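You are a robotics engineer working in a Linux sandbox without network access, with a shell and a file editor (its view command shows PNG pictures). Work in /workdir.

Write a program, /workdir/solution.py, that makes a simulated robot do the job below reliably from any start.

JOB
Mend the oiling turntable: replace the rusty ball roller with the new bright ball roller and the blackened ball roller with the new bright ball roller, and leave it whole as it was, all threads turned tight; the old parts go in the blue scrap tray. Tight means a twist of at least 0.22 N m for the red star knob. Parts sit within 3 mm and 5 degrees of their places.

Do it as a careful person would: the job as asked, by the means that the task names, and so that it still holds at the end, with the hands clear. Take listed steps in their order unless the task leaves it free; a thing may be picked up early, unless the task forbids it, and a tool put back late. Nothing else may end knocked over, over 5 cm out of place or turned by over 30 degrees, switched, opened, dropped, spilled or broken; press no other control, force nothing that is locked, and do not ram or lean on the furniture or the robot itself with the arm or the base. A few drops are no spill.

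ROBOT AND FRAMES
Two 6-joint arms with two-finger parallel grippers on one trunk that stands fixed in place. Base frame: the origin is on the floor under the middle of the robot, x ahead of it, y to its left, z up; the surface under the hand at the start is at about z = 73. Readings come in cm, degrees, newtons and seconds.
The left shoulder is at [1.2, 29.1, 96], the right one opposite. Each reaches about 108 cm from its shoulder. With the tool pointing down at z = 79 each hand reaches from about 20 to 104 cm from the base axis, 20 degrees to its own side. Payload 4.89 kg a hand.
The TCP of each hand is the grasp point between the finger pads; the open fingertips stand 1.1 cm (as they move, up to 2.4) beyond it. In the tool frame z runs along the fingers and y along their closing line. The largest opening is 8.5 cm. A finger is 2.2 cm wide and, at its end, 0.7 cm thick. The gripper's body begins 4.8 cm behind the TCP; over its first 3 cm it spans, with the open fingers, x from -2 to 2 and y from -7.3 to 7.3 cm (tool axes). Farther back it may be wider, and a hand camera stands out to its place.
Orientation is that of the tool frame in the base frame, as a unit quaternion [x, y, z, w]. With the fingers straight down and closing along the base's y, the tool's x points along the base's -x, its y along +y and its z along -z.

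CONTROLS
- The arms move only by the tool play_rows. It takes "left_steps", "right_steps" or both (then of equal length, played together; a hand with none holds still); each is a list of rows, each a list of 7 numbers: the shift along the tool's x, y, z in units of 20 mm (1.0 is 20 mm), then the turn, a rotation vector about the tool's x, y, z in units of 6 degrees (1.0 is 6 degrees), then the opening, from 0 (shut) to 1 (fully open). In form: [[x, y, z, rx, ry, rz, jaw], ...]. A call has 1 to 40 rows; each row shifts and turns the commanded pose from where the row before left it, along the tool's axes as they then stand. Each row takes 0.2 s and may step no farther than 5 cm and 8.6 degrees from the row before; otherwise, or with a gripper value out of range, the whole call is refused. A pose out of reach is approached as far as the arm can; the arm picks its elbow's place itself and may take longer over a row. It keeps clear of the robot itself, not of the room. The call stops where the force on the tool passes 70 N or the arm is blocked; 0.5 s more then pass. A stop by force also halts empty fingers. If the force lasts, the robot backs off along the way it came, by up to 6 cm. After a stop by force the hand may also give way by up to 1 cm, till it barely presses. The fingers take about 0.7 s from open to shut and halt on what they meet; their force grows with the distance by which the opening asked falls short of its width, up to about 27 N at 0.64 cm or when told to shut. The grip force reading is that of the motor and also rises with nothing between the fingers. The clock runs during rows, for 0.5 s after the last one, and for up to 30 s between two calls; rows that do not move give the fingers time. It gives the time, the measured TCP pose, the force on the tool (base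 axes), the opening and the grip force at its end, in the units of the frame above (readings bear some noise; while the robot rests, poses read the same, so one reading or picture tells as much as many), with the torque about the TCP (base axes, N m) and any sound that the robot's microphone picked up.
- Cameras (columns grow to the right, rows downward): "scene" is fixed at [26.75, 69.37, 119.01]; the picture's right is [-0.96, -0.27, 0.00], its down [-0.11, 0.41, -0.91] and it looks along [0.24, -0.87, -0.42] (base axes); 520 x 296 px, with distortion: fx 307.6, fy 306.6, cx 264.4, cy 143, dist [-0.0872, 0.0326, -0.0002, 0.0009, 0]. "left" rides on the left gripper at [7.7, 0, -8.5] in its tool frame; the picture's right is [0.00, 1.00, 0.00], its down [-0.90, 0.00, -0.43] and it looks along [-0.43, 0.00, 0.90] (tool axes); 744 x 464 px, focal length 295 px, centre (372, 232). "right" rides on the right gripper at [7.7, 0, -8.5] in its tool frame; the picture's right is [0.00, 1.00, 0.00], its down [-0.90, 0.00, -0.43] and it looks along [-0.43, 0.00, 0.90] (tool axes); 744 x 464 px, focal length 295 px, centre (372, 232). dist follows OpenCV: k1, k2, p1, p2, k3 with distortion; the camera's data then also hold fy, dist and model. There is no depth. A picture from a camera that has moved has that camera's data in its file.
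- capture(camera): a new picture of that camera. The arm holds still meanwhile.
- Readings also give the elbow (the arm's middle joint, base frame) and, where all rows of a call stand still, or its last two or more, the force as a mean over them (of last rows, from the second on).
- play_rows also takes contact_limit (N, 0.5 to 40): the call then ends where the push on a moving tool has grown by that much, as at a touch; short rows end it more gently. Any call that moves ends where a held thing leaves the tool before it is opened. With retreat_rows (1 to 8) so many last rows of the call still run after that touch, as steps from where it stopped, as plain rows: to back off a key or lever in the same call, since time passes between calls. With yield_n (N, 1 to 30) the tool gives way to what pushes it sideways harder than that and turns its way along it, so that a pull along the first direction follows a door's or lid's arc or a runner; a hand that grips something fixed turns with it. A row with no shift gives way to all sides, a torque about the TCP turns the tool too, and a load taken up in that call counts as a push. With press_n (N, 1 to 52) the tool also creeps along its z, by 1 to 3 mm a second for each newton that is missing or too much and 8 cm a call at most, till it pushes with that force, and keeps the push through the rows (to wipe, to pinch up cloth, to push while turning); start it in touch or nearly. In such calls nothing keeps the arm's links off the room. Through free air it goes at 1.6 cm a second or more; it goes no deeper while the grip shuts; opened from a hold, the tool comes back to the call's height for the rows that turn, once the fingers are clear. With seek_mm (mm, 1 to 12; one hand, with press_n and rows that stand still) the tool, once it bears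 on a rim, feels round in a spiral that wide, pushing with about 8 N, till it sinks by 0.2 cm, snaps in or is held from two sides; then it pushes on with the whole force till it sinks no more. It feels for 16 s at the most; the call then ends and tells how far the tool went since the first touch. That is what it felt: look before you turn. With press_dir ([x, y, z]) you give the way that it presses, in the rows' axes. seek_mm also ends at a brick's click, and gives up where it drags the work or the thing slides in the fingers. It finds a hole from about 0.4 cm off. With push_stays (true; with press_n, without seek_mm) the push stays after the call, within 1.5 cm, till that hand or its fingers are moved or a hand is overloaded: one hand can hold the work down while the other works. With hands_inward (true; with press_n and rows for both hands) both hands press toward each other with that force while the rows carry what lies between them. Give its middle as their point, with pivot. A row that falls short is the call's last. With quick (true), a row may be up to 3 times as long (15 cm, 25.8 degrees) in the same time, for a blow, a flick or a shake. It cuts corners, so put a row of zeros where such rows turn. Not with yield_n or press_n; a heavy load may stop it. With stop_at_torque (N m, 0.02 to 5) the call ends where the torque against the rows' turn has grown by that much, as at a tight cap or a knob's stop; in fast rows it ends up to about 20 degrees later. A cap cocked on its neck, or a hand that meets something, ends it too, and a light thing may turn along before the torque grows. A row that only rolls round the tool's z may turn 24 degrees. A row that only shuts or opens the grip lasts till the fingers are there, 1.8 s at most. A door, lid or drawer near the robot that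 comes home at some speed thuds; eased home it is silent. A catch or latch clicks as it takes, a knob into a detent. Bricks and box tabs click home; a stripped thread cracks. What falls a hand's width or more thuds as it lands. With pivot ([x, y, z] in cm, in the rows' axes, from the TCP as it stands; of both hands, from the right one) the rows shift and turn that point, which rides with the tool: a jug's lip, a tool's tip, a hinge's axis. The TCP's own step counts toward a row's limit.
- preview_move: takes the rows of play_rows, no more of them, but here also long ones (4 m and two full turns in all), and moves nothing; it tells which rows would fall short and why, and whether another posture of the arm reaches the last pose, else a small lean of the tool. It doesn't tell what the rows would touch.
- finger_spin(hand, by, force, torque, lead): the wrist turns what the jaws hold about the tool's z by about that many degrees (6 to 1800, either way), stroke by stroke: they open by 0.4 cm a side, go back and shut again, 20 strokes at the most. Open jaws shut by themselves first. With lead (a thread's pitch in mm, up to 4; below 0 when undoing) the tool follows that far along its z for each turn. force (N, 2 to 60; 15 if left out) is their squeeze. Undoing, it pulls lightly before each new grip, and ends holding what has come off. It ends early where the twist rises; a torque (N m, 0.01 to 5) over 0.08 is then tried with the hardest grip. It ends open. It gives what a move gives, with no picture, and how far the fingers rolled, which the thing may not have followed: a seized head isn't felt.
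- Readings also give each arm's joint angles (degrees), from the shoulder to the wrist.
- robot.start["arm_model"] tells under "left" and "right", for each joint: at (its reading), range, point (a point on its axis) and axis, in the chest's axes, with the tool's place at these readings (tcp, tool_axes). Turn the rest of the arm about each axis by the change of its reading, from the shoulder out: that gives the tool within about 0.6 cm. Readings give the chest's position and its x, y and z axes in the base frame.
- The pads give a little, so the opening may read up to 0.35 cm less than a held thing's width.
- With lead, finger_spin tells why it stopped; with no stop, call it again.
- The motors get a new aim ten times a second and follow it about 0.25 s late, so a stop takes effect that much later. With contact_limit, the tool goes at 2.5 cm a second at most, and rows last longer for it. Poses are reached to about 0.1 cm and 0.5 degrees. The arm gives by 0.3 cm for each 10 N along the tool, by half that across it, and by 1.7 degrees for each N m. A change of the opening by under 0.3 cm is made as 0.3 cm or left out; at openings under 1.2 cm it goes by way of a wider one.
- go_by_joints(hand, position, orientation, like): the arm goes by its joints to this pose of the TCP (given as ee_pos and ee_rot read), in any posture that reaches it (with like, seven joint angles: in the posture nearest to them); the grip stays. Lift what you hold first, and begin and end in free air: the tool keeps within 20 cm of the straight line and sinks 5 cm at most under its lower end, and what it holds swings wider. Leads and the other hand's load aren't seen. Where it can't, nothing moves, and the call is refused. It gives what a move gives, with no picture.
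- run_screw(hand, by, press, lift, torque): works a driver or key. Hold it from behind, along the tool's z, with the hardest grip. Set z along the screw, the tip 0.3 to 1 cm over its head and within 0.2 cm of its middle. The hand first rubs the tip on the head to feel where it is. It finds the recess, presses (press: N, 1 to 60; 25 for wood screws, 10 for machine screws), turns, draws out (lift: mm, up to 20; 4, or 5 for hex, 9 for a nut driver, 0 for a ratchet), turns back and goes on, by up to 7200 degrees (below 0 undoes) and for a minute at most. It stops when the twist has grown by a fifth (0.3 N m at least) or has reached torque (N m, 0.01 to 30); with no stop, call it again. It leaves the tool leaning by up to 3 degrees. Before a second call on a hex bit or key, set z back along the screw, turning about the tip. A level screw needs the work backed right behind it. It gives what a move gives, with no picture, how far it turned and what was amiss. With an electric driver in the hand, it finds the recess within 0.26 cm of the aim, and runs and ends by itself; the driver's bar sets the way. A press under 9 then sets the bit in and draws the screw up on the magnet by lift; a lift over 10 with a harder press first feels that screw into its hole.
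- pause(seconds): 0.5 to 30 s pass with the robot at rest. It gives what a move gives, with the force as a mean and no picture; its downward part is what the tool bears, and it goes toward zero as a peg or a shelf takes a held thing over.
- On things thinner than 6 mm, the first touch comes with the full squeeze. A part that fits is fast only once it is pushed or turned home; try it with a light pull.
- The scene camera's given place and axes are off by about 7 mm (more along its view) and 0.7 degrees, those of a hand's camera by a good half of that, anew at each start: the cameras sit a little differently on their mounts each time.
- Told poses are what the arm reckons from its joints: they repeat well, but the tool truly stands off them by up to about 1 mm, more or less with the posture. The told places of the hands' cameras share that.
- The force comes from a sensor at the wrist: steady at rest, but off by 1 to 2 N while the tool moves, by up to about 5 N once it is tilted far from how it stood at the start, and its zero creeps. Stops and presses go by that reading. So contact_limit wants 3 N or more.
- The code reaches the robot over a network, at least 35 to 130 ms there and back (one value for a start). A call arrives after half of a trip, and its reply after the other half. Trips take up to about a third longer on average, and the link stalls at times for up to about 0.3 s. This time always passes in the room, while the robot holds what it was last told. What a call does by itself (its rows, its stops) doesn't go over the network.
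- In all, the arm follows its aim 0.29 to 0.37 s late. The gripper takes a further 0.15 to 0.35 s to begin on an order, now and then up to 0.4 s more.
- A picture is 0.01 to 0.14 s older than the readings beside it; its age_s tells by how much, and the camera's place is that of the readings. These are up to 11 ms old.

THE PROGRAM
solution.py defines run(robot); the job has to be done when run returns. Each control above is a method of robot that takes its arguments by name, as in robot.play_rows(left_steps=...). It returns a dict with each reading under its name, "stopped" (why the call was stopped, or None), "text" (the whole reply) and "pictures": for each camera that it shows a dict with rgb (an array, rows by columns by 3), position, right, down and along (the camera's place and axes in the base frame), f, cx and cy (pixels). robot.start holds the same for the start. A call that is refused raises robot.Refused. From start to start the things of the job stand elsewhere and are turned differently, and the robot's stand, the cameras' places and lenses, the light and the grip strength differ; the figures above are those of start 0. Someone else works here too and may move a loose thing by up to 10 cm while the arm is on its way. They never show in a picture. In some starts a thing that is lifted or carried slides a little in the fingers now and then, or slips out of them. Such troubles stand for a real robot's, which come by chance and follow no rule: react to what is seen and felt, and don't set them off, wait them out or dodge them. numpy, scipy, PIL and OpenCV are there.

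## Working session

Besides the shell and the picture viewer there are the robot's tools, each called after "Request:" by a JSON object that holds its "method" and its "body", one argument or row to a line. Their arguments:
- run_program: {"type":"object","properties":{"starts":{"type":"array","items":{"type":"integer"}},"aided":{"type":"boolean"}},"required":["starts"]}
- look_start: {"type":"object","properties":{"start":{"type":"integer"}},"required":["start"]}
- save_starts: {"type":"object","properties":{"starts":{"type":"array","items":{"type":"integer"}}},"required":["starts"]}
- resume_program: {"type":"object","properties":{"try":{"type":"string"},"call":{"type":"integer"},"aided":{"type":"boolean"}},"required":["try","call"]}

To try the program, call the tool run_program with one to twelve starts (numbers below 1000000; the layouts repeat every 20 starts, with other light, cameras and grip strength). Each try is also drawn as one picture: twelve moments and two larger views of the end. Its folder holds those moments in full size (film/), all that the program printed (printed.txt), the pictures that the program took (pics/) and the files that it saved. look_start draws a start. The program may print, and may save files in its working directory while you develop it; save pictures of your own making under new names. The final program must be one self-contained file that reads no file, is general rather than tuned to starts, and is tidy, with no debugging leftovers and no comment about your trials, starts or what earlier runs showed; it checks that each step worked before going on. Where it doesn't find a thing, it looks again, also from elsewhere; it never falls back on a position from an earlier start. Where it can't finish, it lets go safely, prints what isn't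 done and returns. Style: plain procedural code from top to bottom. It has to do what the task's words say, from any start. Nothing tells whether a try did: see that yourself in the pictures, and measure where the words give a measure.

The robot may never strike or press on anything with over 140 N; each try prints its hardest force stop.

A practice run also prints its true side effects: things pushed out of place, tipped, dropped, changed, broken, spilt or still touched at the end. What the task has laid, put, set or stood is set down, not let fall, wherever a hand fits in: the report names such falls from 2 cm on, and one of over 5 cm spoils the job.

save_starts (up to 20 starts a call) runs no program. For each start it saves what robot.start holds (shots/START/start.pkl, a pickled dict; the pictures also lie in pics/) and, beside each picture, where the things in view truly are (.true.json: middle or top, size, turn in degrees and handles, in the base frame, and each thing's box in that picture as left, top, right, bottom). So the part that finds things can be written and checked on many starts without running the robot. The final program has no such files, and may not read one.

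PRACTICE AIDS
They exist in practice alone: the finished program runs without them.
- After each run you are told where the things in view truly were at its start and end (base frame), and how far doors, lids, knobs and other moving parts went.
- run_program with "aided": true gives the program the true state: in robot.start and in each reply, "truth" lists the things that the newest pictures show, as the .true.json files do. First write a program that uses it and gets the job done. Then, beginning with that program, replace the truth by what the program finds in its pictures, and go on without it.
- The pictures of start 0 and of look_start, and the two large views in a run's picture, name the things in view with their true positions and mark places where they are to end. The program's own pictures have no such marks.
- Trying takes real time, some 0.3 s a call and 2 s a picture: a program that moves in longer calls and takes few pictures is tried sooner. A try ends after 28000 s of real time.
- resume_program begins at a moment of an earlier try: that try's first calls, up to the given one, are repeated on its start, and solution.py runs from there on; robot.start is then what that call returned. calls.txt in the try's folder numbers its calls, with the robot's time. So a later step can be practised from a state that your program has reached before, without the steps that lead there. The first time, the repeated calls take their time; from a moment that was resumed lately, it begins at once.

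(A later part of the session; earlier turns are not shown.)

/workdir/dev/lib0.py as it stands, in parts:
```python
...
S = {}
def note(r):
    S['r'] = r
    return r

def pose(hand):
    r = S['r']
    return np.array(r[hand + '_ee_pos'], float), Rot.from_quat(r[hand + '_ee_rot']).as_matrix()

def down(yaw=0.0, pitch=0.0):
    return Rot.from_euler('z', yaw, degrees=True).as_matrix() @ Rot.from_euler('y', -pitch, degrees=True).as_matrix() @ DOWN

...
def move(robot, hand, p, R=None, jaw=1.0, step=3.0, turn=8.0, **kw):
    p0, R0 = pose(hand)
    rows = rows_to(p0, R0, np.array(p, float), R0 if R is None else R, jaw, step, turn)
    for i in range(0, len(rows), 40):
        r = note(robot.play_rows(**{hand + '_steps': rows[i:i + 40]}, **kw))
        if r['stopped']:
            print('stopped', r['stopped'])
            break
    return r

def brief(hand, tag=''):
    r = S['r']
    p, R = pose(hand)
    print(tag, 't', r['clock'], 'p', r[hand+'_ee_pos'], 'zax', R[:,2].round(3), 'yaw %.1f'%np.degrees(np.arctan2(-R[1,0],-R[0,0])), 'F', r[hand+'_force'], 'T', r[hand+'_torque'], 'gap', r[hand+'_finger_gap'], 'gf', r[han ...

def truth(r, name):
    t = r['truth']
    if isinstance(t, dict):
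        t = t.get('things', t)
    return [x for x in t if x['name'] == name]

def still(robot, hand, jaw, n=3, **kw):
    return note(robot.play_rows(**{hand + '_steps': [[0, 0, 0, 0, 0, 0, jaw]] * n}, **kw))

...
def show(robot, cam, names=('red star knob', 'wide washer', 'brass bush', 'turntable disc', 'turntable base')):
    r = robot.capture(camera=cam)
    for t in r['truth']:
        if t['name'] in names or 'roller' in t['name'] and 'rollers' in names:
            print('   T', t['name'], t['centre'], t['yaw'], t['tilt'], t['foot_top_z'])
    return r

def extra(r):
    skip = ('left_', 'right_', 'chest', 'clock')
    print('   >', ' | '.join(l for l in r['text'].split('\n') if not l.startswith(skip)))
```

Request:
{"method": "run_program", "body": {
  "starts": [0],
  "aided": true
}}

```text
start 0: the program ran to its end; ended at 306 s after 40 calls; force stops 0; side effects: turn nut is still touched; picture: runs/004_start0/film.png
truly, at the start (base frame, cm): turntable base middle [53.8, -9.4, 77.6], turned -92.0 degrees; bright ball roller middle [35.0, -33.1, 74.4], turned -126.0 degrees; bright ball roller middle [41.5, -23.1, 74.4], turned 75.0 degrees; turntable disc middle [53.8, -9.4, 80.8], turned -92.0 degrees; brass bush middle [53.8, -9.4, 78.3], turned -92.0 degrees; wide washer middle [53.8, -9.4, 81.1], turned -92.0 degrees; red star knob middle [53.8, -9.4, 82.4], turned -92.0 degrees; turn scrap top [38.9, 15.9, 73.4], turned -61.0 degrees; yellow duster middle [57.0, -46.4, 75.8], its own corners [[54.4, -43.5, 73.9], [57.6, -54.3, 73.7], [56.2, -43.4, 78.1], [58.3, -37.4, 76.5]], 18% lying open; wax brush middle [38.5, -39.5, 78.3], turned -90.0 degrees; finishing box leaflet middle [79.4, -54.5, 86.3], turned -90.0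 degrees; red stain bottle middle [38.5, -46.7, 77.0], turned -90.0 degrees; blue scrap tray middle [38.9, 15.9, 74.5], turned -61.0 degrees; pale drawer middle [33.5, -5.0, 77.4], turned -83.0 degrees; finishing box middle [56.0, -55.5, 75.0], turned -90.0 degrees; turntable leaflet middle [80.6, -9.2, 86.3], turned -94.0 degrees
truly, at the end (base frame, cm): turntable base middle [53.8, -9.4, 77.6], turned -92.0 degrees; bright ball roller middle [35.0, -33.1, 74.4], turned -126.0 degrees; bright ball roller middle [41.5, -23.1, 74.4], turned 75.0 degrees; turntable disc middle [53.8, -9.4, 80.8], turned -92.0 degrees; brass bush middle [53.8, -9.4, 78.3], turned -92.0 degrees; wide washer middle [53.8, -9.4, 81.1], turned -92.0 degrees; red star knob middle [53.9, -9.4, 83.6], turned 25.0 degrees; turn scrap top [38.9, 15.9, 73.4], turned -61.0 degrees; pale drawer middle [33.5, -5.0, 77.4], turned -83.0 degrees; spare roller holder middle [34.9, -21.0, 73.9], turned -93.0 degrees; turntable leaflet middle [80.6, -9.2, 86.3], turned -94.0 degrees; blue scrap tray middle [38.9, 15.9, 74.5], turned -61.0 degrees; yellow duster middle [57.0, -46.4, 75.8], its own corners [[54.4, -43.5, 73.9], [57.6, -54.3, 73.7], [56.2, -43.4, 78.1], [58.3, -37.4, 76.5]], 18% lying open; wax brush middle [38.5, -39.5, 78.3], turned -90.0 degrees; finishing box leaflet middle [79.4, -54.5, 86.3], turned -90.0 degrees; red stain bottle middle [38.5, -46.7, 77.0], turned -90.0 degrees
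.9] None
   > fingers rolled: -360.0 | strokes: 4
   T turntable base [53.8, -9.4, 77.6] -92.0 0 [73.0, 82.2]
   T turntable disc [53.8, -9.4, 80.8] -92.0 0 [77.3, 84.3]
   T brass bush [53.8, -9.4, 78.3] -92.0 0 [75.7, 80.9]
   T wide washer [53.8, -9.4, 81.1] -92.0 0 [80.9, 81.3]
   T red star knob [53.8, -9.4, 82.8] -93.0 0 [81.7, 83.8]
spin t 213.1 p [53.89, -9.31, 84.64] zax [-0.002 -0.022 -1.   ] yaw -0.6 F [-0.2, 0.1, -0.3] T [-0.02, -0.02, 0.02] gap 6.0 gf 0.1 J [35.6, 37.0, 0.0, 85.8, 123.4, 88.8, 35.0] None
   > fingers rolled: -360.0 | strokes: 4
   T turntable base [53.8, -9.4, 77.6] -92.0 0 [73.0, 82.2]
   T turntable disc [53.8, -9.4, 80.8] -92.0 0 [77.3, 84.3]
   T brass bush [53.8, -9.4, 78.3] -92.0 0 [75.7, 80.9]
   T wide washer [53.8, -9.4, 81.1] -92.0 0 [80.9, 81.3]
   T red star knob [53.8, -9.4, 82.9] -94.0 0 [81.8, 83.9]
spin t 255.2 p [53.83, -9.34, 84.76] zax [-0.    -0.018 -1.   ] yaw -0.8 F [-0.6, 0.0, -0.4] T [-0.03, -0.09, 0.04] gap 5.97 gf 0.0 J [35.7, 36.9, 0.0, 85.7, 123.3, 89.2, 35.0] None
   > fingers rolled: -360.0 | strokes: 4
   T turntable base [53.8, -9.4, 77.6] -92.0 0 [73.0, 82.2]
   T turntable disc [53.8, -9.4, 80.8] -92.0 0 [77.3, 84.3]
   T brass bush [53.8, -9.4, 78.3] -92.0 0 [75.7, 80.9]
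   T wide washer [53.8, -9.4, 81.1] -92.0 0 [80.9, 81.3]
   T red star knob [53.8, -9.4, 83.0] -95.0 0 [82.0, 84.1]
spin t 296.7 p [53.87, -9.34, 84.93] zax [ 0.004 -0.008 -1.   ] yaw -0.8 F [-0.4, 0.4, -0.3] T [-0.08, -0.07, 0.01] gap 5.88 gf 0.1 J [35.9, 37.0, 0.0, 85.2, 122.6, 89.8, 35.1] None
   > fingers rolled: -360.0 | strokes: 4
   T turntable base [53.8, -9.4, 77.6] -92.0 0 [73.0, 82.2]
   T turntable disc [53.8, -9.4, 80.8] -92.0 0 [77.3, 84.3]
   T brass bush [53.8, -9.4, 78.3] -92.0 0 [75.7, 80.9]
   T wide washer [53.8, -9.4, 81.1] -92.0 0 [80.9, 81.3]
   T red star knob [53.8, -9.4, 83.1] -95.0 0 [82.1, 84.2]
spin t 305.9 p [53.87, -9.31, 85.45] zax [ 0.005 -0.008 -1.   ] yaw 119.2 F [-0.5, -0.1, -1.0] T [-0.01, -0.07, 0.02] gap 3.96 gf 26.7 J [35.9, 36.5, 0.0, 85.1, 122.1, 89.8, 155.2] it has come off its thread and is still held
   > fingers rolled: -120.0 | strokes: 2 | stopped: it has come off its thread and is still held
   T turntable base [53.8, -9.4, 77.6] -92.0 0 [73.0, 82.2]
   T turntable disc [53.8, -9.4, 80.8] -92.0 0 [77.3, 84.3]
   T brass bush [53.8, -9.4, 78.3] -92.0 0 [75.7, 80.9]
   T wide washer [53.8, -9.4, 81.1] -92.0 0 [80.9, 81.3]
   T red star knob [53.9, -9.4, 83.6] 25.0 1 [82.5, 84.7]
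```

```bash
cd /workdir; cat $(ls -d runs/* | tail -1)/printed.txt | cut -c1-420
```

```text
stopped stopped in row 28 (left hand): the force on the tool changed by as much as was asked; the commanded pose now lies on the row's line, as far along as the tool got
touch 8.5 t 10.8 p [52.04, 13.92, 74.08] zax [ 0.  0. -1.] yaw 0.1 F [-0.1, 0.2, 0.5] T [-0.04, -0.01, 0.03] gap 8.52 gf 0.1 J [17.0, 31.8, 0.0, 117.8, 149.7, 90.0, 17.1] stopped in row 28 (left hand): the force on the tool changed by as much as was asked; the commanded pose now lies on the row's line, as far along as the tool got
   > left joints allow a turn about the tool's z of: [190.0, -150.0] | stopped in row 28 (left hand): the force on the tool changed by as much as was asked; the commanded pose now lies on the row's line, as far along as the tool got
 t 11.8 p [52.04, 13.92, 74.08] zax [ 0.  0. -1.] yaw 0.1 F [0.0, 0.4, 0.3] T [-0.05, 0.02, 0.02] gap 8.52 gf 0.1 J [17.0, 31.8, 0.0, 117.8, 149.7, 90.0, 17.1] None
stopped stopped in row 18 (left hand): the force on the tool changed by as much as was asked; the commanded pose now lies on the row's line, as far along as the tool got
touch 5.0 t 20.6 p [52.02, 14.02, 75.09] zax [ 0.  0. -1.] yaw -0.3 F [-0.5, 0.1, 0.8] T [-0.01, -0.06, -0.01] gap 5.04 gf 0.1 J [16.9, 30.4, 0.0, 117.8, 148.3, 90.0, 16.5] stopped in row 18 (left hand): the force on the tool changed by as much as was asked; the commanded pose now lies on the row's line, as far along as the tool got
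   > left joints allow a turn about the tool's z of: [190.0, -150.0] | stopped in row 18 (left hand): the force on the tool changed by as much as was asked; the commanded pose now lies on the row's line, as far along as the tool got
 t 21.6 p [52.02, 14.02, 75.09] zax [ 0.  0. -1.] yaw -0.3 F [-0.6, 0.1, 0.5] T [-0.01, -0.09, -0.01] gap 5.04 gf 0.1 J [16.9, 30.5, 0.0, 117.8, 148.3, 90.0, 16.5] None
stopped stopped in row 18 (left hand): the force on the tool changed by as much as was asked; the commanded pose now lies on the row's line, as far along as the tool got
touch 4.0 t 30.0 p [51.97, 13.95, 75.26] zax [ 0.  0. -1.] yaw 0.1 F [0.4, 0.1, 1.3] T [-0.01, 0.02, -0.01] gap 4.05 gf 0.1 J [17.0, 30.2, 0.0, 117.9, 148.1, 90.0, 17.0] stopped in row 18 (left hand): the force on the tool changed by as much as was asked; the commanded pose now lies on the row's line, as far along as the tool got
   > left joints allow a turn about the tool's z of: [190.0, -150.0] | stopped in row 18 (left hand): the force on the tool changed by as much as was asked; the commanded pose now lies on the row's line, as far along as the tool got
 t 31.1 p [51.96, 13.95, 75.26] zax [ 0.  0. -1.] yaw 0.1 F [-0.1, 0.0, 0.8] T [0.01, 0.0, 0.0] gap 4.05 gf 0.0 J [17.0, 30.2, 0.0, 117.9, 148.1, 90.0, 17.0] None
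stopped stopped in row 17 (left hand): the force on the tool changed by as much as was asked; the commanded pose now lies on the row's line, as far along as the tool got
touch 2.8 t 39.3 p [52.06, 14.01, 75.4] zax [-0.006 -0.002 -1.   ] yaw 0.1 F [-0.1, 0.0, 0.8] T [0.0, -0.01, -0.01] gap 2.85 gf 0.0 J [16.8, 30.1, 0.0, 117.5, 147.2, 89.7, 16.8] stopped in row 17 (left hand): the force on the tool changed by as much as was asked; the commanded pose now lies on the row's line, as far along as the tool got
   > left joints allow a turn about the tool's z of: [190.0, -150.0] | stopped in row 17 (left hand): the force on the tool changed by as much as was asked; the commanded pose now lies on the row's line, as far along as the tool got
 t 40.4 p [52.05, 14.01, 75.4] zax [ 0.  0. -1.] yaw 0.1 F [-0.1, -0.2, 0.1] T [0.03, -0.01, 0.0] gap 2.85 gf 0.0 J [16.9, 30.1, 0.0, 117.7, 147.9, 90.0, 17.0] None
above t 45.5 p [53.81, -9.39, 91.93] zax [-0.002  0.002 -1.   ] yaw -0.2 F [-0.7, 0.3, 0.4] T [-0.05, -0.08, 0.01] gap 5.91 gf 0.0 J [36.1, 32.8, 0.0, 80.7, 113.3, 90.1, 35.8] None
   T turntable base [53.8, -9.4, 77.6] -92.0 0 [73.0, 82.2]
   T turntable disc [53.8, -9.4, 80.8] -92.0 0 [77.3, 84.3]
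   T brass bush [53.8, -9.4, 78.3] -92.0 0 [75.7, 80.9]
   T wide washer [53.8, -9.4, 81.1] -92.0 0 [80.9, 81.3]
   T red star knob [53.8, -9.4, 82.4] -92.0 0 [81.3, 83.4]
at knob t 48.4 p [53.77, -9.46, 83.99] zax [-0.002 -0.    -1.   ] yaw 0.3 F [-0.2, 0.2, 0.1] T [-0.06, -0.04, 0.0] gap 5.91 gf 0.0 J [36.1, 37.8, 0.0, 85.2, 123.0, 90.0, 36.4] None
   > left joints allow a turn about the tool's z of: [210.0, -130.0]
   T turntable base [53.8, -9.4, 77.6] -92.0 0 [73.0, 82.2]
   T turntable disc [53.8, -9.4, 80.8] -92.0 0 [77.3, 84.3]
   T brass bush [53.8, -9.4, 78.3] -92.0 0 [75.7, 80.9]
   T wide washer [53.8, -9.4, 81.1] -92.0 0 [80.9, 81.3]
   T red star knob [53.8, -9.4, 82.4] -92.0 0 [81.3, 83.4]
spin t 88.6 p [53.86, -9.35, 84.17] zax [-0.008 -0.004 -1.   ] yaw -0.0 F [-0.3, 0.1, -0.2] T [-0.03, -0.05, 0.01] gap 5.88 gf 0.1 J [35.9, 37.7, 0.0, 85.1, 122.6, 89.7, 35.9] None
   > fingers rolled: -360.0 | strokes: 4
   T turntable base [53.8, -9.4, 77.6] -92.0 0 [73.0, 82.2]
   T turntable disc [53.8, -9.4, 80.8] -92.0 0 [77.3, 84.3]
   T brass bush [53.8, -9.4, 78.3] -92.0 0 [75.7, 80.9]
   T wide washer [53.8, -9.4, 81.1] -92.0 0 [80.9, 81.3]
   T red star knob [53.8, -9.4, 82.5] -93.0 0 [81.5, 83.6]
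spin t 129.1 p [53.82, -9.34, 84.34] zax [-0.006 -0.012 -1.   ] yaw -0.2 F [-0.5, 0.2, 0.2] T [-0.03, -0.08, 0.01] gap 5.88 gf 0.1 J [35.7, 37.4, 0.0, 85.4, 122.9, 89.2, 35.4] None
   > fingers rolled: -360.0 | strokes: 4
   T turntable base [53.8, -9.4, 77.6] -92.0 0 [73.0, 82.2]
   T turntable disc [53.8, -9.4, 80.8] -92.0 0 [77.3, 84.3]
   T brass bush [53.8, -9.4, 78.3] -92.0 0 [75.7, 80.9]
   T wide washer [53.8, -9.4, 81.1] -92.0 0 [80.9, 81.3]
   T red star knob [53.8, -9.4, 82.6] -93.0 0 [81.6, 83.7]
spin t 170.1 p [53.85, -9.3, 84.49] zax [-0.008 -0.028 -1.   ] yaw -0.6 F [-0.6, 0.1, -0.8] T [-0.02, -0.09, 0.02] gap 5.88 gf 0.1 J [35.4, 37.0, 0.0, 85.9, 123.6, 88.4, 34.9] None
   > fingers rolled: -360.0 | strokes: 4
   T turntable base [53.8, -9.4, 77.6] -92.0 0 [73.0, 82.2]
   T turntable disc [53.8, -9.4, 80.8] -92.0 0 [77.3, 84.3]
   T brass bush [53.8, -9.4, 78.3] -92.0 0 [75.7, 80.9]
   T wide washer [53.8, -9.4, 81.1] -92.0 0 [80.9, 81.3]
   T red star knob [53.8, -9.4, 82.8] -93.0 0 [81.7, 83.8]
spin t 213.1 p [53.89, -9.31, 84.64] zax [-0.002 -0.022 -1.   ] yaw -0.6 F [-0.2, 0.1, -0.3] T [-0.02, -0.02, 0.02] gap 6.0 gf 0.1 J [35.6, 37.0, 0.0, 85.8, 123.4, 88.8, 35.0] None
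   > fingers rolled: -360.0 | strokes: 4
   T turntable base [53.8, -9.4, 77.6] -92.0 0 [73.0, 82.2]
   T turntable disc [53.8, -9.4, 80.8] -92.0 0 [77.3, 84.3]
   T brass bush [53.8, -9.4, 78.3] -92.0 0 [75.7, 80.9]
   T wide washer [53.8, -9.4, 81.1] -92.0 0 [80.9, 81.3]
   T red star knob [53.8, -9.4, 82.9] -94.0 0 [81.8, 83.9]
spin t 255.2 p [53.83, -9.34, 84.76] zax [-0.    -0.018 -1.   ] yaw -0.8 F [-0.6, 0.0, -0.4] T [-0.03, -0.09, 0.04] gap 5.97 gf 0.0 J [35.7, 36.9, 0.0, 85.7, 123.3, 89.2, 35.0] None
   > fingers rolled: -360.0 | strokes: 4
   T turntable base [53.8, -9.4, 77.6] -92.0 0 [73.0, 82.2]
   T turntable disc [53.8, -9.4, 80.8] -92.0 0 [77.3, 84.3]
   T brass bush [53.8, -9.4, 78.3] -92.0 0 [75.7, 80.9]
   T wide washer [53.8, -9.4, 81.1] -92.0 0 [80.9, 81.3]
   T red star knob [53.8, -9.4, 83.0] -95.0 0 [82.0, 84.1]
spin t 296.7 p [53.87, -9.34, 84.93] zax [ 0.004 -0.008 -1.   ] yaw -0.8 F [-0.4, 0.4, -0.3] T [-0.08, -0.07, 0.01] gap 5.88 gf 0.1 J [35.9, 37.0, 0.0, 85.2, 122.6, 89.8, 35.1] None
   > fingers rolled: -360.0 | strokes: 4
   T turntable base [53.8, -9.4, 77.6] -92.0 0 [73.0, 82.2]
   T turntable disc [53.8, -9.4, 80.8] -92.0 0 [77.3, 84.3]
   T brass bush [53.8, -9.4, 78.3] -92.0 0 [75.7, 80.9]
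   T wide washer [53.8, -9.4, 81.1] -92.0 0 [80.9, 81.3]
   T red star knob [53.8, -9.4, 83.1] -95.0 0 [82.1, 84.2]
spin t 305.9 p [53.87, -9.31, 85.45] zax [ 0.005 -0.008 -1.   ] yaw 119.2 F [-0.5, -0.1, -1.0] T [-0.01, -0.07, 0.02] gap 3.96 gf 26.7 J [35.9, 36.5, 0.0, 85.1, 122.1, 89.8, 155.2] it has come off its thread and is still held
   > fingers rolled: -120.0 | strokes: 2 | stopped: it has come off its thread and is still held
   T turntable base [53.8, -9.4, 77.6] -92.0 0 [73.0, 82.2]
   T turntable disc [53.8, -9.4, 80.8] -92.0 0 [77.3, 84.3]
   T brass bush [53.8, -9.4, 78.3] -92.0 0 [75.7, 80.9]
   T wide washer [53.8, -9.4, 81.1] -92.0 0 [80.9, 81.3]
   T red star knob [53.9, -9.4, 83.6] 25.0 1 [82.5, 84.7]
```

```bash
cd /workdir; python3 - <<'E'
s=open('dev/lib0.py').read()
s=s.replace("def brief(hand, tag=''):","import time\nT0=time.time()\ndef brief(hand, tag=''):")
s=s.replace("print(tag, 't', r['clock'], 'p'","print(tag, 'rt %.0f'%(time.time()-T0), 't', r['clock'], 'p'")
s=s.replace("'J', r[hand+'_joint angles'], r['stopped'])","'J7', r[hand+'_joint angles'][6], (r['stopped'] or '')[:90])")
s=s.replace("            print('stopped', r['stopped'])\n","")
s=s.replace("skip = ('left_', 'right_', 'chest', 'clock')","skip = ('left_', 'right_', 'chest', 'clock', 'left joints', 'right joints', 'stopped in row')")
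s=s.replace("    print('   >', ' | '.join(l for l in r['text'].split('\\n') if not l.startswith(skip)))","    t = ' | '.join(l for l in r['text'].split('\\n') if not l.startswith(skip))\n    if t: print('   >', t)")
s=s.replace("""    for t in r['truth']:
        if t['name'] in names or 'roller' in t['name'] and 'rollers' in names:
            print('   T', t['name'], t['centre'], t['yaw'], t['tilt'], t['foot_top_z'])
""","""    print('   T', '; '.join('%s %s y%s t%s' % (t['name'].replace('turntable ','').replace(' ball roller',''), t['centre'], t['yaw'], t['tilt']) for t in r['truth'] if t['name'] in names or 'ball roller' in t['name'] and 'rollers' in names))
""")
s+='''
def roll(robot, hand, deg, jaw, dz=0.0, **kw):
    n = int(np.ceil(abs(deg) / 24))
    return note(robot.play_rows(**{hand + '_steps': [[0, 0, dz / n / 2, 0, 0, deg / n / 6, jaw]] * n}, **kw))

def settle(robot, hand, p, R, jaw, tol=0.025, tries=3):
    for _ in range(tries):
        move(robot, hand, p, R, jaw)
        p1, R1 = pose(hand)
        if np.linalg.norm(p1 - p) < tol: break
'''
open('dev/lib0.py','w').write(s)
E
cat dev/lib0.py > solution.py; cat >> solution.py <<'E'

def run(robot):
    note(robot.start)
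    h = 'left'
    c = np.array(truth(robot.start, 'red star knob')[0]['centre'])
    R = down(0)
    move(robot, h, [c[0], c[1], 92], R, 0.6, step=5)
    brief(h, 'above')
    for k in range(4):
        move(robot, h, [c[0], c[1], 84.0], R, 0.6)
        brief(h, 'at knob')
    for k in range(4):
        r = still(robot, h, 0.0, 1); r = still(robot, h, 0.0, 2); brief(h, 'grip')
        still(robot, h, 0.6, 1)
        roll(robot, h, 12, 0.6)
    j7 = S['r'][h + '_joint angles'][6]
    roll(robot, h, j7 + 150, 0.6); brief(h, 'wound')
    for k in range(2):
        still(robot, h, 0.0, 1); brief(h, 'grip')
        try:
            r = roll(robot, h, -150, 0.0, dz=-0.125 * 150 / 360); brief(h, 'rolled'); extra(r)
            r = roll(robot, h, -150, 0.0, dz=-0.125 * 150 / 360); brief(h, 'rolled'); extra(r)
        except robot.Refused as e:
            print('refused', e)
            r = roll(robot, h, -300, 0.0); brief(h, 'rolled'); extra(r)
        still(robot, h, 0.6, 1); brief(h, 'open')
        roll(robot, h, 300, 0.6); brief(h, 'back')
        show(robot, h); brief(h, 'pic')
E
```

```text
(no output)
```

Request:
{"method": "run_program", "body": {
  "starts": [0,1],
  "aided": true
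}}

```text
start 0: the program ran to its end; ended at 53 s after 34 calls; force stops 0; side effects: none; picture: runs/005_start0/film.png
truly, at the start (base frame, cm): turntable base middle [53.8, -9.4, 77.6], turned -92.0 degrees; bright ball roller middle [35.0, -33.1, 74.4], turned -126.0 degrees; bright ball roller middle [41.5, -23.1, 74.4], turned 75.0 degrees; turntable disc middle [53.8, -9.4, 80.8], turned -92.0 degrees; brass bush middle [53.8, -9.4, 78.3], turned -92.0 degrees; wide washer middle [53.8, -9.4, 81.1], turned -92.0 degrees; red star knob middle [53.8, -9.4, 82.4], turned -92.0 degrees; turn scrap top [38.9, 15.9, 73.4], turned -61.0 degrees; yellow duster middle [57.0, -46.4, 75.8], its own corners [[54.4, -43.5, 73.9], [57.6, -54.3, 73.7], [56.2, -43.4, 78.1], [58.3, -37.4, 76.5]], 18% lying open; wax brush middle [38.5, -39.5, 78.3], turned -90.0 degrees; finishing box leaflet middle [79.4, -54.5, 86.3], turned -90.0 degrees; red stain bottle middle [38.5, -46.7, 77.0], turned -90.0 degrees; blue scrap tray middle [38.9, 15.9, 74.5], turned -61.0 degrees; pale drawer middle [33.5, -5.0, 77.4], turned -83.0 degrees; finishing box middle [56.0, -55.5, 75.0], turned -90.0 degrees; turntable leaflet middle [80.6, -9.2, 86.3], turned -94.0 degrees
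truly, at the end (base frame, cm): turntable base middle [53.8, -9.3, 77.6], turned -92.0 degrees; bright ball roller middle [35.0, -33.1, 74.4], turned -126.0 degrees; bright ball roller middle [41.5, -23.1, 74.4], turned 75.0 degrees; turntable disc middle [53.8, -9.3, 80.8], turned -92.0 degrees; wide washer middle [53.8, -9.4, 81.1], turned -92.0 degrees; red star knob middle [53.8, -9.3, 82.6], turned 148.0 degrees; turn scrap top [38.9, 15.9, 73.4], turned -61.0 degrees; pale drawer middle [33.5, -5.0, 77.4], turned -83.0 degrees; spare roller holder middle [34.9, -21.0, 73.9], turned -93.0 degrees; turntable leaflet middle [80.6, -9.2, 86.3], turned -94.0 degrees; blue scrap tray middle [38.9, 15.9, 74.5], turned -61.0 degrees; yellow duster middle [57.0, -46.4, 75.8], its own corners [[54.4, -43.5, 73.9], [57.6, -54.3, 73.7], [56.2, -43.4, 78.1], [58.3, -37.4, 76.5]], 18% lying open; wax brush middle [38.5, -39.5, 78.3], turned -90.0 degrees; finishing box leaflet middle [79.4, -54.5, 86.3], turned -90.0 degrees; red stain bottle middle [38.5, -46.7, 77.0], turned -90.0 degrees; finishing box middle [56.0, -55.5, 75.0], turned -90.0 degrees
, 0.01] gap 3.87 gf 26.7 J7 11.9 
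grip rt 47 t 26.0 p [53.85, -9.33, 84.09] zax [ 0.001 -0.003 -1.   ] yaw -35.9 F [-1.2, 4.1, 2.5] T [-0.05, 0.01, 0.04] gap 3.99 gf 26.7 J7 0.1 
wound rt 53 t 30.8 p [53.79, -9.37, 84.01] zax [ 0.002 -0.002 -1.   ] yaw 174.0 F [-0.3, 0.2, 0.1] T [-0.05, -0.03, 0.02] gap 5.07 gf 0.1 J7 -150.0 
grip rt 57 t 32.8 p [53.8, -9.35, 84.03] zax [ 0.002 -0.    -1.   ] yaw 174.0 F [-1.4, 3.5, 0.4] T [-0.09, -0.04, 0.02] gap 3.96 gf 26.9 J7 -150.0 
rolled rt 66 t 35.0 p [53.84, -9.35, 84.06] zax [ 0.  0. -1.] yaw -36.3 F [0.2, 0.3, 0.3] T [-0.02, 0.0, -0.03] gap 3.96 gf 26.8 J7 -0.2 
rolled rt 76 t 37.2 p [53.84, -9.34, 84.13] zax [ 0.003  0.001 -1.   ] yaw 114.0 F [-1.7, 3.3, 0.9] T [-0.03, -0.05, -0.03] gap 3.96 gf 26.6 J7 150.1 
open rt 79 t 38.6 p [53.83, -9.36, 84.13] zax [ 0.003  0.001 -1.   ] yaw 113.9 F [0.0, 0.2, 0.0] T [-0.02, -0.01, -0.01] gap 5.16 gf 0.1 J7 150.0 
back rt 84 t 42.1 p [53.85, -9.42, 84.13] zax [ 0.006 -0.004 -1.   ] yaw 173.8 F [-0.1, 0.2, 0.0] T [-0.03, -0.02, 0.0] gap 5.16 gf 0.1 J7 -150.2 
   T base [53.8, -9.3, 77.6] y-92.0 t0; disc [53.8, -9.3, 80.8] y-92.0 t0; brass bush [53.8, -9.3, 78.3] y-92.0 t0; wide washer [53.8, -9.3, 81.1] y-92.0 t0; red star knob [53.8, -9.3, 82.5] y-152.0 t0
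pic rt 86 t 42.1 p [53.85, -9.42, 84.13] zax [ 0.006 -0.004 -1.   ] yaw 173.8 F [-0.1, 0.2, 0.0] T [-0.03, -0.02, 0.0] gap 5.16 gf 0.1 J7 -150.2 
grip rt 91 t 43.7 p [53.86, -9.35, 84.17] zax [ 0.006 -0.002 -1.   ] yaw 173.8 F [0.1, 1.3, -0.1] T [-0.08, 0.01, 0.0] gap 3.84 gf 27.0 J7 -150.2 
rolled rt 102 t 45.9 p [53.83, -9.34, 84.22] zax [-0.001  0.003 -1.   ] yaw -36.4 F [-0.5, 2.8, 0.7] T [0.23, 0.04, -0.03] gap 3.84 gf 27.0 J7 -0.3 
rolled rt 111 t 48.1 p [53.82, -9.37, 84.29] zax [-0.001 -0.002 -1.   ] yaw 113.7 F [0.2, 0.3, -0.5] T [-0.02, -0.05, -0.02] gap 3.84 gf 26.9 J7 149.7 
open rt 115 t 49.5 p [53.82, -9.37, 84.29] zax [-0.001 -0.002 -1.   ] yaw 113.8 F [-0.2, 0.4, -0.4] T [-0.06, -0.04, 0.01] gap 5.13 gf 0.1 J7 149.7 
back rt 121 t 53.0 p [53.8, -9.39, 84.31] zax [-0.002 -0.004 -1.   ] yaw 173.7 F [-0.4, 0.3, -0.2] T [-0.07, -0.05, 0.0] gap 5.13 gf 0.0 J7 -150.4 
   T base [53.8, -9.3, 77.6] y-92.0 t0; disc [53.8, -9.3, 80.8] y-92.0 t0; brass bush [53.8, -9.3, 78.3] y-92.0 t0; wide washer [53.8, -9.4, 81.1] y-92.0 t0; red star knob [53.8, -9.3, 82.6] y148.0 t0
pic rt 122 t 53.0 p [53.8, -9.39, 84.31] zax [-0.002 -0.004 -1.   ] yaw 173.7 F [-0.4, 0.3, -0.2] T [-0.07, -0.05, 0.0] gap 5.13 gf 0.0 J7 -150.4

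start 1: the program ran to its end; ended at 53 s after 34 calls; force stops 0; side effects: none; picture: runs/005_start1/film.png
truly, at the start (base frame, cm): turntable base middle [49.1, -18.5, 77.6], turned -80.0 degrees; bright ball roller middle [28.0, -27.6, 75.0], turned -87.0 degrees; bright ball roller middle [34.4, -38.7, 74.4], turned -47.0 degrees; bright ball roller middle [46.0, -12.5, 75.9], turned -80.0 degrees; turntable disc middle [49.1, -18.5, 80.8], turned -80.0 degrees; brass bush middle [49.1, -18.5, 78.3], turned -80.0 degrees; wide washer middle [49.1, -18.5, 81.1], turned -80.0 degrees; red star knob middle [49.1, -18.5, 82.4], turned -80.0 degrees; turn scrap top [32.0, 12.2, 73.4], turned -66.0 degrees; yellow duster middle [52.0, -51.4, 75.8], its own corners [[49.4, -48.5, 73.9], [52.6, -59.3, 73.7], [51.2, -48.4, 78.1], [53.3, -42.4, 76.5]], 18% lying open; finishing box leaflet middle [74.4, -59.5, 86.3], turned -90.0 degrees; finishing box middle [51.0, -60.5, 75.0], turned -90.0 degrees; turntable leaflet middle [72.7, -11.4, 86.3], turned -90.0 degrees; wax brush middle [33.5, -44.5, 78.3], turned -90.0 degrees; blue scrap tray middle [32.0, 12.2, 74.5], turned -66.0 degrees; red stain bottle middle [33.5, -51.7, 77.0], turned -90.0 degrees
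truly, at the end (base frame, cm): turntable base middle [49.1, -18.5, 77.6], turned -80.0 degrees; bright ball roller middle [28.0, -27.6, 75.0], turned -87.0 degrees; bright ball roller middle [34.4, -38.7, 74.4], turned -47.0 degrees; bright ball roller middle [46.0, -12.5, 75.9], turned -80.0 degrees; turntable disc middle [49.1, -18.5, 80.8], turned -80.0 degrees; brass bush middle [49.1, -18.5, 78.3], turned -80.0 degrees; wide washer middle [49.1, -18.5, 81.1], turned -80.0 degrees; red star knob middle [49.1, -18.5, 82.6], turned 160.0 degrees; turn scrap top [32.0, 12.2, 73.4], turned -66.0 degrees; pale drawer middle [28.5, -10.0, 77.4], turned -83.0 degrees; turntable leaflet middle [72.7, -11.4, 86.3], turned -90.0 degrees; spare roller holder middle [28.1, -30.4, 73.9], turned -87.0 degrees; yellow duster middle [52.0, -51.4, 75.8], its own corners [[49.4, -48.5, 73.9], [52.6, -59.3, 73.7], [51.2, -48.4, 78.1], [53.3, -42.4, 76.5]], 18% lying open; finishing box leaflet middle [74.4, -59.5, 86.3], turned -90.0 degrees; wax brush middle [33.5, -44.5, 78.3], turned -90.0 degrees; finishing box middle [51.0, -60.5, 75.0], turned -90.0 degrees
J7 20.0 
grip rt 47 t 27.5 p [49.05, -18.43, 84.05] zax [-0.001  0.003 -1.   ] yaw -36.3 F [-0.7, 0.3, 1.0] T [0.05, -0.14, -0.01] gap 3.92 gf 35.9 J7 8.0 
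wound rt 53 t 31.8 p [49.04, -18.44, 84.06] zax [-0.001  0.004 -1.   ] yaw 166.0 F [0.0, -0.2, 0.2] T [0.04, 0.0, -0.03] gap 5.12 gf 0.1 J7 -149.8 
grip rt 55 t 33.1 p [49.04, -18.45, 84.07] zax [-0.002  0.004 -1.   ] yaw 166.1 F [0.3, 0.0, 0.7] T [0.06, 0.02, -0.03] gap 3.88 gf 35.9 J7 -149.7 
rolled rt 65 t 35.4 p [49.08, -18.47, 84.12] zax [-0.002  0.001 -1.   ] yaw -43.9 F [2.3, 0.2, 0.3] T [-0.02, -0.1, -0.05] gap 3.88 gf 36.1 J7 0.2 
rolled rt 75 t 37.5 p [49.04, -18.43, 84.17] zax [ 0.001  0.004 -1.   ] yaw 106.0 F [2.7, -0.4, 0.4] T [0.07, -0.03, -0.04] gap 3.88 gf 35.8 J7 150.2 
open rt 78 t 38.8 p [48.96, -18.45, 84.18] zax [ 0.001  0.002 -1.   ] yaw 106.1 F [-0.3, -0.6, 0.3] T [0.06, -0.05, -0.01] gap 5.08 gf 0.0 J7 150.3 
back rt 83 t 42.1 p [49.02, -18.47, 84.21] zax [ 0.     0.004 -1.   ] yaw 165.9 F [-0.1, -0.1, 0.2] T [0.0, -0.01, -0.01] gap 5.08 gf 0.0 J7 -150.0 
   T base [49.1, -18.5, 77.6] y-80.0 t0; disc [49.1, -18.5, 80.8] y-80.0 t0; brass bush [49.1, -18.5, 78.3] y-80.0 t0; wide washer [49.1, -18.5, 81.1] y-80.0 t0; red star knob [49.1, -18.5, 82.5] y-140.0 t0
pic rt 85 t 42.1 p [49.02, -18.47, 84.21] zax [ 0.     0.004 -1.   ] yaw 165.9 F [-0.1, -0.1, 0.2] T [0.0, -0.01, -0.01] gap 5.08 gf 0.0 J7 -150.0 
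grip rt 91 t 44.3 p [49.03, -18.46, 84.23] zax [ 0.     0.004 -1.   ] yaw 165.9 F [-0.3, 0.1, 2.7] T [0.05, -0.02, -0.02] gap 4.0 gf 35.9 J7 -150.0 
rolled rt 101 t 46.4 p [49.09, -18.5, 84.28] zax [ 0.  0. -1.] yaw -44.0 F [3.2, -0.9, -0.1] T [0.05, 0.03, -0.04] gap 4.0 gf 35.2 J7 0.2 
rolled rt 109 t 48.5 p [49.05, -18.41, 84.33] zax [ 0.001  0.004 -1.   ] yaw 106.1 F [2.5, -0.1, -0.1] T [0.06, -0.03, -0.04] gap 4.0 gf 35.8 J7 150.3 
open rt 112 t 49.8 p [48.96, -18.45, 84.35] zax [ 0.001  0.004 -1.   ] yaw 106.3 F [-0.5, -0.4, -0.2] T [0.06, -0.07, 0.0] gap 5.08 gf 0.0 J7 150.5 
back rt 118 t 53.1 p [49.02, -18.44, 84.33] zax [ 0.006  0.001 -1.   ] yaw 165.6 F [-0.4, -0.5, 0.6] T [0.07, -0.04, -0.01] gap 5.08 gf 0.1 J7 -150.2 
   T base [49.1, -18.5, 77.6] y-80.0 t0; disc [49.1, -18.5, 80.8] y-80.0 t0; brass bush [49.1, -18.5, 78.3] y-80.0 t0; wide washer [49.1, -18.5, 81.1] y-80.0 t0; red star knob [49.1, -18.5, 82.6] y160.0 t0
pic rt 119 t 53.1 p [49.02, -18.44, 84.33] zax [ 0.006  0.001 -1.   ] yaw 165.6 F [-0.4, -0.5, 0.6] T [0.07, -0.04, -0.01] gap 5.08 gf 0.1 J7 -150.2
```

```bash
cd /workdir; cat $(ls -d runs/* | tail -2 | head -1)/printed.txt | cut -c1-300
```

```text
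above rt 2 t 2.0 p [53.79, -9.4, 92.02] zax [-0.002  0.002 -1.   ] yaw 0.1 F [-0.4, 0.4, 0.3] T [-0.07, -0.04, 0.01] gap 5.13 gf 0.0 J7 36.2 
at knob rt 4 t 3.4 p [53.81, -9.44, 84.01] zax [ 0.  0. -1.] yaw 0.1 F [0.0, -0.2, 0.5] T [0.02, 0.02, 0.01] gap 5.13 gf 0.0 J7 36.1 
at knob rt 5 t 4.3 p [53.8, -9.33, 83.98] zax [ 0.  0. -1.] yaw -0.5 F [-0.1, -0.2, 0.6] T [0.03, 0.0, 0.02] gap 5.13 gf 0.1 J7 35.6 
at knob rt 6 t 5.3 p [53.8, -9.45, 83.99] zax [ 0.  0. -1.] yaw 0.1 F [-0.3, 0.3, 0.2] T [-0.05, -0.02, 0.01] gap 5.13 gf 0.0 J7 36.1 
at knob rt 8 t 6.3 p [53.8, -9.44, 83.99] zax [ 0.  0. -1.] yaw -0.0 F [-0.2, 0.4, 0.2] T [-0.06, 0.0, 0.02] gap 5.13 gf 0.1 J7 36.1 
grip rt 17 t 9.6 p [53.81, -9.34, 84.01] zax [ 0.002  0.002 -1.   ] yaw 0.1 F [0.2, -0.6, 0.1] T [0.26, 0.03, 0.02] gap 3.99 gf 26.9 J7 36.2 
grip rt 27 t 15.2 p [53.82, -9.33, 84.03] zax [ 0.002 -0.    -1.   ] yaw -12.0 F [-1.3, 3.1, 0.8] T [0.01, -0.04, -0.02] gap 3.93 gf 26.7 J7 24.0 
grip rt 35 t 20.2 p [53.9, -9.36, 84.07] zax [ 0.004 -0.001 -1.   ] yaw -24.1 F [2.4, 1.7, 0.0] T [-0.17, 0.05, 0.01] gap 3.87 gf 26.7 J7 11.9 
grip rt 47 t 26.0 p [53.85, -9.33, 84.09] zax [ 0.001 -0.003 -1.   ] yaw -35.9 F [-1.2, 4.1, 2.5] T [-0.05, 0.01, 0.04] gap 3.99 gf 26.7 J7 0.1 
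wound rt 53 t 30.8 p [53.79, -9.37, 84.01] zax [ 0.002 -0.002 -1.   ] yaw 174.0 F [-0.3, 0.2, 0.1] T [-0.05, -0.03, 0.02] gap 5.07 gf 0.1 J7 -150.0 
grip rt 57 t 32.8 p [53.8, -9.35, 84.03] zax [ 0.002 -0.    -1.   ] yaw 174.0 F [-1.4, 3.5, 0.4] T [-0.09, -0.04, 0.02] gap 3.96 gf 26.9 J7 -150.0 
rolled rt 66 t 35.0 p [53.84, -9.35, 84.06] zax [ 0.  0. -1.] yaw -36.3 F [0.2, 0.3, 0.3] T [-0.02, 0.0, -0.03] gap 3.96 gf 26.8 J7 -0.2 
rolled rt 76 t 37.2 p [53.84, -9.34, 84.13] zax [ 0.003  0.001 -1.   ] yaw 114.0 F [-1.7, 3.3, 0.9] T [-0.03, -0.05, -0.03] gap 3.96 gf 26.6 J7 150.1 
open rt 79 t 38.6 p [53.83, -9.36, 84.13] zax [ 0.003  0.001 -1.   ] yaw 113.9 F [0.0, 0.2, 0.0] T [-0.02, -0.01, -0.01] gap 5.16 gf 0.1 J7 150.0 
back rt 84 t 42.1 p [53.85, -9.42, 84.13] zax [ 0.006 -0.004 -1.   ] yaw 173.8 F [-0.1, 0.2, 0.0] T [-0.03, -0.02, 0.0] gap 5.16 gf 0.1 J7 -150.2 
   T base [53.8, -9.3, 77.6] y-92.0 t0; disc [53.8, -9.3, 80.8] y-92.0 t0; brass bush [53.8, -9.3, 78.3] y-92.0 t0; wide washer [53.8, -9.3, 81.1] y-92.0 t0; red star knob [53.8, -9.3, 82.5] y-152.0 t0
pic rt 86 t 42.1 p [53.85, -9.42, 84.13] zax [ 0.006 -0.004 -1.   ] yaw 173.8 F [-0.1, 0.2, 0.0] T [-0.03, -0.02, 0.0] gap 5.16 gf 0.1 J7 -150.2 
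grip rt 91 t 43.7 p [53.86, -9.35, 84.17] zax [ 0.006 -0.002 -1.   ] yaw 173.8 F [0.1, 1.3, -0.1] T [-0.08, 0.01, 0.0] gap 3.84 gf 27.0 J7 -150.2 
rolled rt 102 t 45.9 p [53.83, -9.34, 84.22] zax [-0.001  0.003 -1.   ] yaw -36.4 F [-0.5, 2.8, 0.7] T [0.23, 0.04, -0.03] gap 3.84 gf 27.0 J7 -0.3 
rolled rt 111 t 48.1 p [53.82, -9.37, 84.29] zax [-0.001 -0.002 -1.   ] yaw 113.7 F [0.2, 0.3, -0.5] T [-0.02, -0.05, -0.02] gap 3.84 gf 26.9 J7 149.7 
open rt 115 t 49.5 p [53.82, -9.37, 84.29] zax [-0.001 -0.002 -1.   ] yaw 113.8 F [-0.2, 0.4, -0.4] T [-0.06, -0.04, 0.01] gap 5.13 gf 0.1 J7 149.7 
back rt 121 t 53.0 p [53.8, -9.39, 84.31] zax [-0.002 -0.004 -1.   ] yaw 173.7 F [-0.4, 0.3, -0.2] T [-0.07, -0.05, 0.0] gap 5.13 gf 0.0 J7 -150.4 
   T base [53.8, -9.3, 77.6] y-92.0 t0; disc [53.8, -9.3, 80.8] y-92.0 t0; brass bush [53.8, -9.3, 78.3] y-92.0 t0; wide washer [53.8, -9.4, 81.1] y-92.0 t0; red star knob [53.8, -9.3, 82.6] y148.0 t0
pic rt 122 t 53.0 p [53.8, -9.39, 84.31] zax [-0.002 -0.004 -1.   ] yaw 173.7 F [-0.4, 0.3, -0.2] T [-0.07, -0.05, 0.0] gap 5.13 gf 0.0 J7 -150.4 
```

```bash
cd /workdir; cat > dev/layout.py <<'E'
import pickle,json,numpy as np,cv2
def things(i):
    seen={}
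    for c in ['scene','left','right']:
        for t in json.load(open(f'shots/{i}/pics/000_{c}.true.json'))['things']:
            seen[(t['name'],tuple(t.get('centre',t.get('top'))))]=t
    return list(seen.values())
def back(p,u,v,z):
    K=np.array([[p['f'],0,p['cx']],[0,p.get('fy',p['f']),p['cy']],[0,0,1]])
    n=cv2.undistortPoints(np.array([[[u,v]]],float),K,np.array(p.get('dist',np.zeros(5)),float))[0,0]
    d=p['right']*n[0]+p['down']*n[1]+p['along']
    return p['position']+d*(z-p['position'][2])/d[2]
if __name__=='__main__':
    names=set()
    tiles=[]
    for i in range(20):
        T=things(i); s=pickle.load(open(f'shots/{i}/start.pkl','rb'))
        for t in T: names.add(t['name'])
        d=[t for t in T if t['name']=='yellow duster'][0]['centre']; off=np.array([d[0]-57,d[1]+46.4])
        k=2
        M=np.zeros((100*k,160*k),np.uint8)
        def px(x,y): return (int((80-y)*k),int((105-x)*k))
        def rect(c,sz,yaw):
            a=np.radians(yaw); e=np.array([np.cos(a),np.sin(a)]); f=np.array([-e[1],e[0]])
            P=[px(*(np.array(c[:2])+e*sz[0]/2*u+f*sz[1]/2*v)) for u,v in((1,1),(1,-1),(-1,-1),(-1,1))]
            cv2.fillPoly(M,[np.array(P)],255)
        rect(off+(56,-55.5),(38,20.8),-90); rect(off+(79.4,-54.5),(42,19.3),-90); rect(off+(35,-52),(30,12),-90); rect(off+(33.5,-5),(6.1,5.1),-83); rect(off+(71.9,48.6),(28.6,37.2),-89)
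        cv2.circle(M,px(*(off+(36,47))),13*k,255,-1)
        tray=False
        for t in T:
            if t['name']=='turntable base': cv2.circle(M,px(*t['centre'][:2]),10*k,255,-1); c0=t['centre']
            elif t['name'] in('turntable leaflet','blue scrap tray','bright ball roller','spare roller holder'): rect(t['centre'],t['size'],t['yaw'])
            tray|=t['name']=='blue scrap tray'
        if not tray or not any(t['name']=='turntable leaflet' for t in T): print(i,'missing',tray)
        if not tray:
            p=s['pictures']['scene']; rgb=p['rgb'].astype(int)
            m=((rgb[...,2]>rgb[...,0]*2+10)&(rgb[...,2]>rgb[...,1]*1.4)).astype(np.uint8)
            n,l,st,ce=cv2.connectedComponentsWithStats(m); j=1+np.argmax(st[1:,4]); q=back(p,*ce[j],75); print(i,'tray',q.round(1)); rect(q,(13,10),-90)
        M[px(22+off[0],0)[1]:]=255; M[:px(92+off[0],0)[1]]=255; M[:,:px(0,65)[0]]=255; M[:,px(0,-70)[0]:]=255
        D=cv2.distanceTransform(255-M,cv2.DIST_L2,5)/k
        r,c=np.unravel_index(D.argmax(),D.shape)
        print(i,off,'best free radius %.1f at'%D.max(),105-r/k,80-c/k)
        im=cv2.cvtColor(M//2,cv2.COLOR_GRAY2BGR); cv2.circle(im,(c,r),int(9.5*k),(0,255,0),1); cv2.putText(im,str(i),(5,20),0,0.6,(0,255,255),2)
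        tiles.append(im)
    cv2.imwrite('dev/a.png',np.vstack([np.hstack(tiles[r*4:r*4+4]) for r in range(5)]))
    print(names)
E
python3 dev/layout.py
```

```text
0 [0. 0.] best free radius 14.3 at 59.5 19.5
1 [-5. -5.] best free radius 13.1 at 51.5 15.5
2 [0. 5.] best free radius 12.0 at 57.0 27.0
3 missing False
3 tray [34.5  7.8 75. ]
3 [ 0. -5.] best free radius 14.1 at 53.5 15.0
4 missing False
4 tray [44.7  3.5 75. ]
4 [ 0. -5.] best free radius 21.0 at 71.5 8.5
5 [-5. 10.] best free radius 14.0 at 51.0 12.0
6 missing False
6 tray [34.  11.5 75. ]
6 [-5. -5.] best free radius 14.2 at 53.5 14.5
7 missing False
7 tray [28.4 18.5 75. ]
7 [-5.  5.] best free radius 15.4 at 49.0 23.5
8 [-5. 10.] best free radius 11.1 at 54.5 32.5
9 [0. 0.] best free radius 12.3 at 59.0 21.5
10 [0. 0.] best free radius 16.5 at 54.5 17.5
11 missing False
11 tray [41.8 15.5 75. ]
11 [5. 0.] best free radius 20.5 at 77.0 14.0
12 [-5.  0.] best free radius 14.7 at 50.0 19.0
13 [-5.  0.] best free radius 15.2 at 47.5 19.0
14 [-5.  0.] best free radius 9.8 at 47.5 -26.5
15 [0. 0.] best free radius 12.2 at 57.0 21.5
16 [-5.  0.] best free radius 12.5 at 56.0 21.5
17 [0. 0.] best free radius 11.7 at 57.5 22.0
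18 [-5.  0.] best free radius 13.9 at 51.5 20.0
19 [0. 5.] best free radius 12.8 at 58.5 26.0
{'wax brush', 'brass bush', 'red star knob', 'turn scrap', 'bright ball roller', 'yellow duster', 'turntable base', 'wide washer', 'rusty ball roller', 'turntable disc', 'black stain bottle', 'cork block', 'spare roller holder', 'finishing box', 'blue scrap tray', 'folded green t-shirt', 'yellow oil bottle', 'turntable leaflet', 'pale drawer', 'red stain bottle', 'finishing box leaflet'}
```

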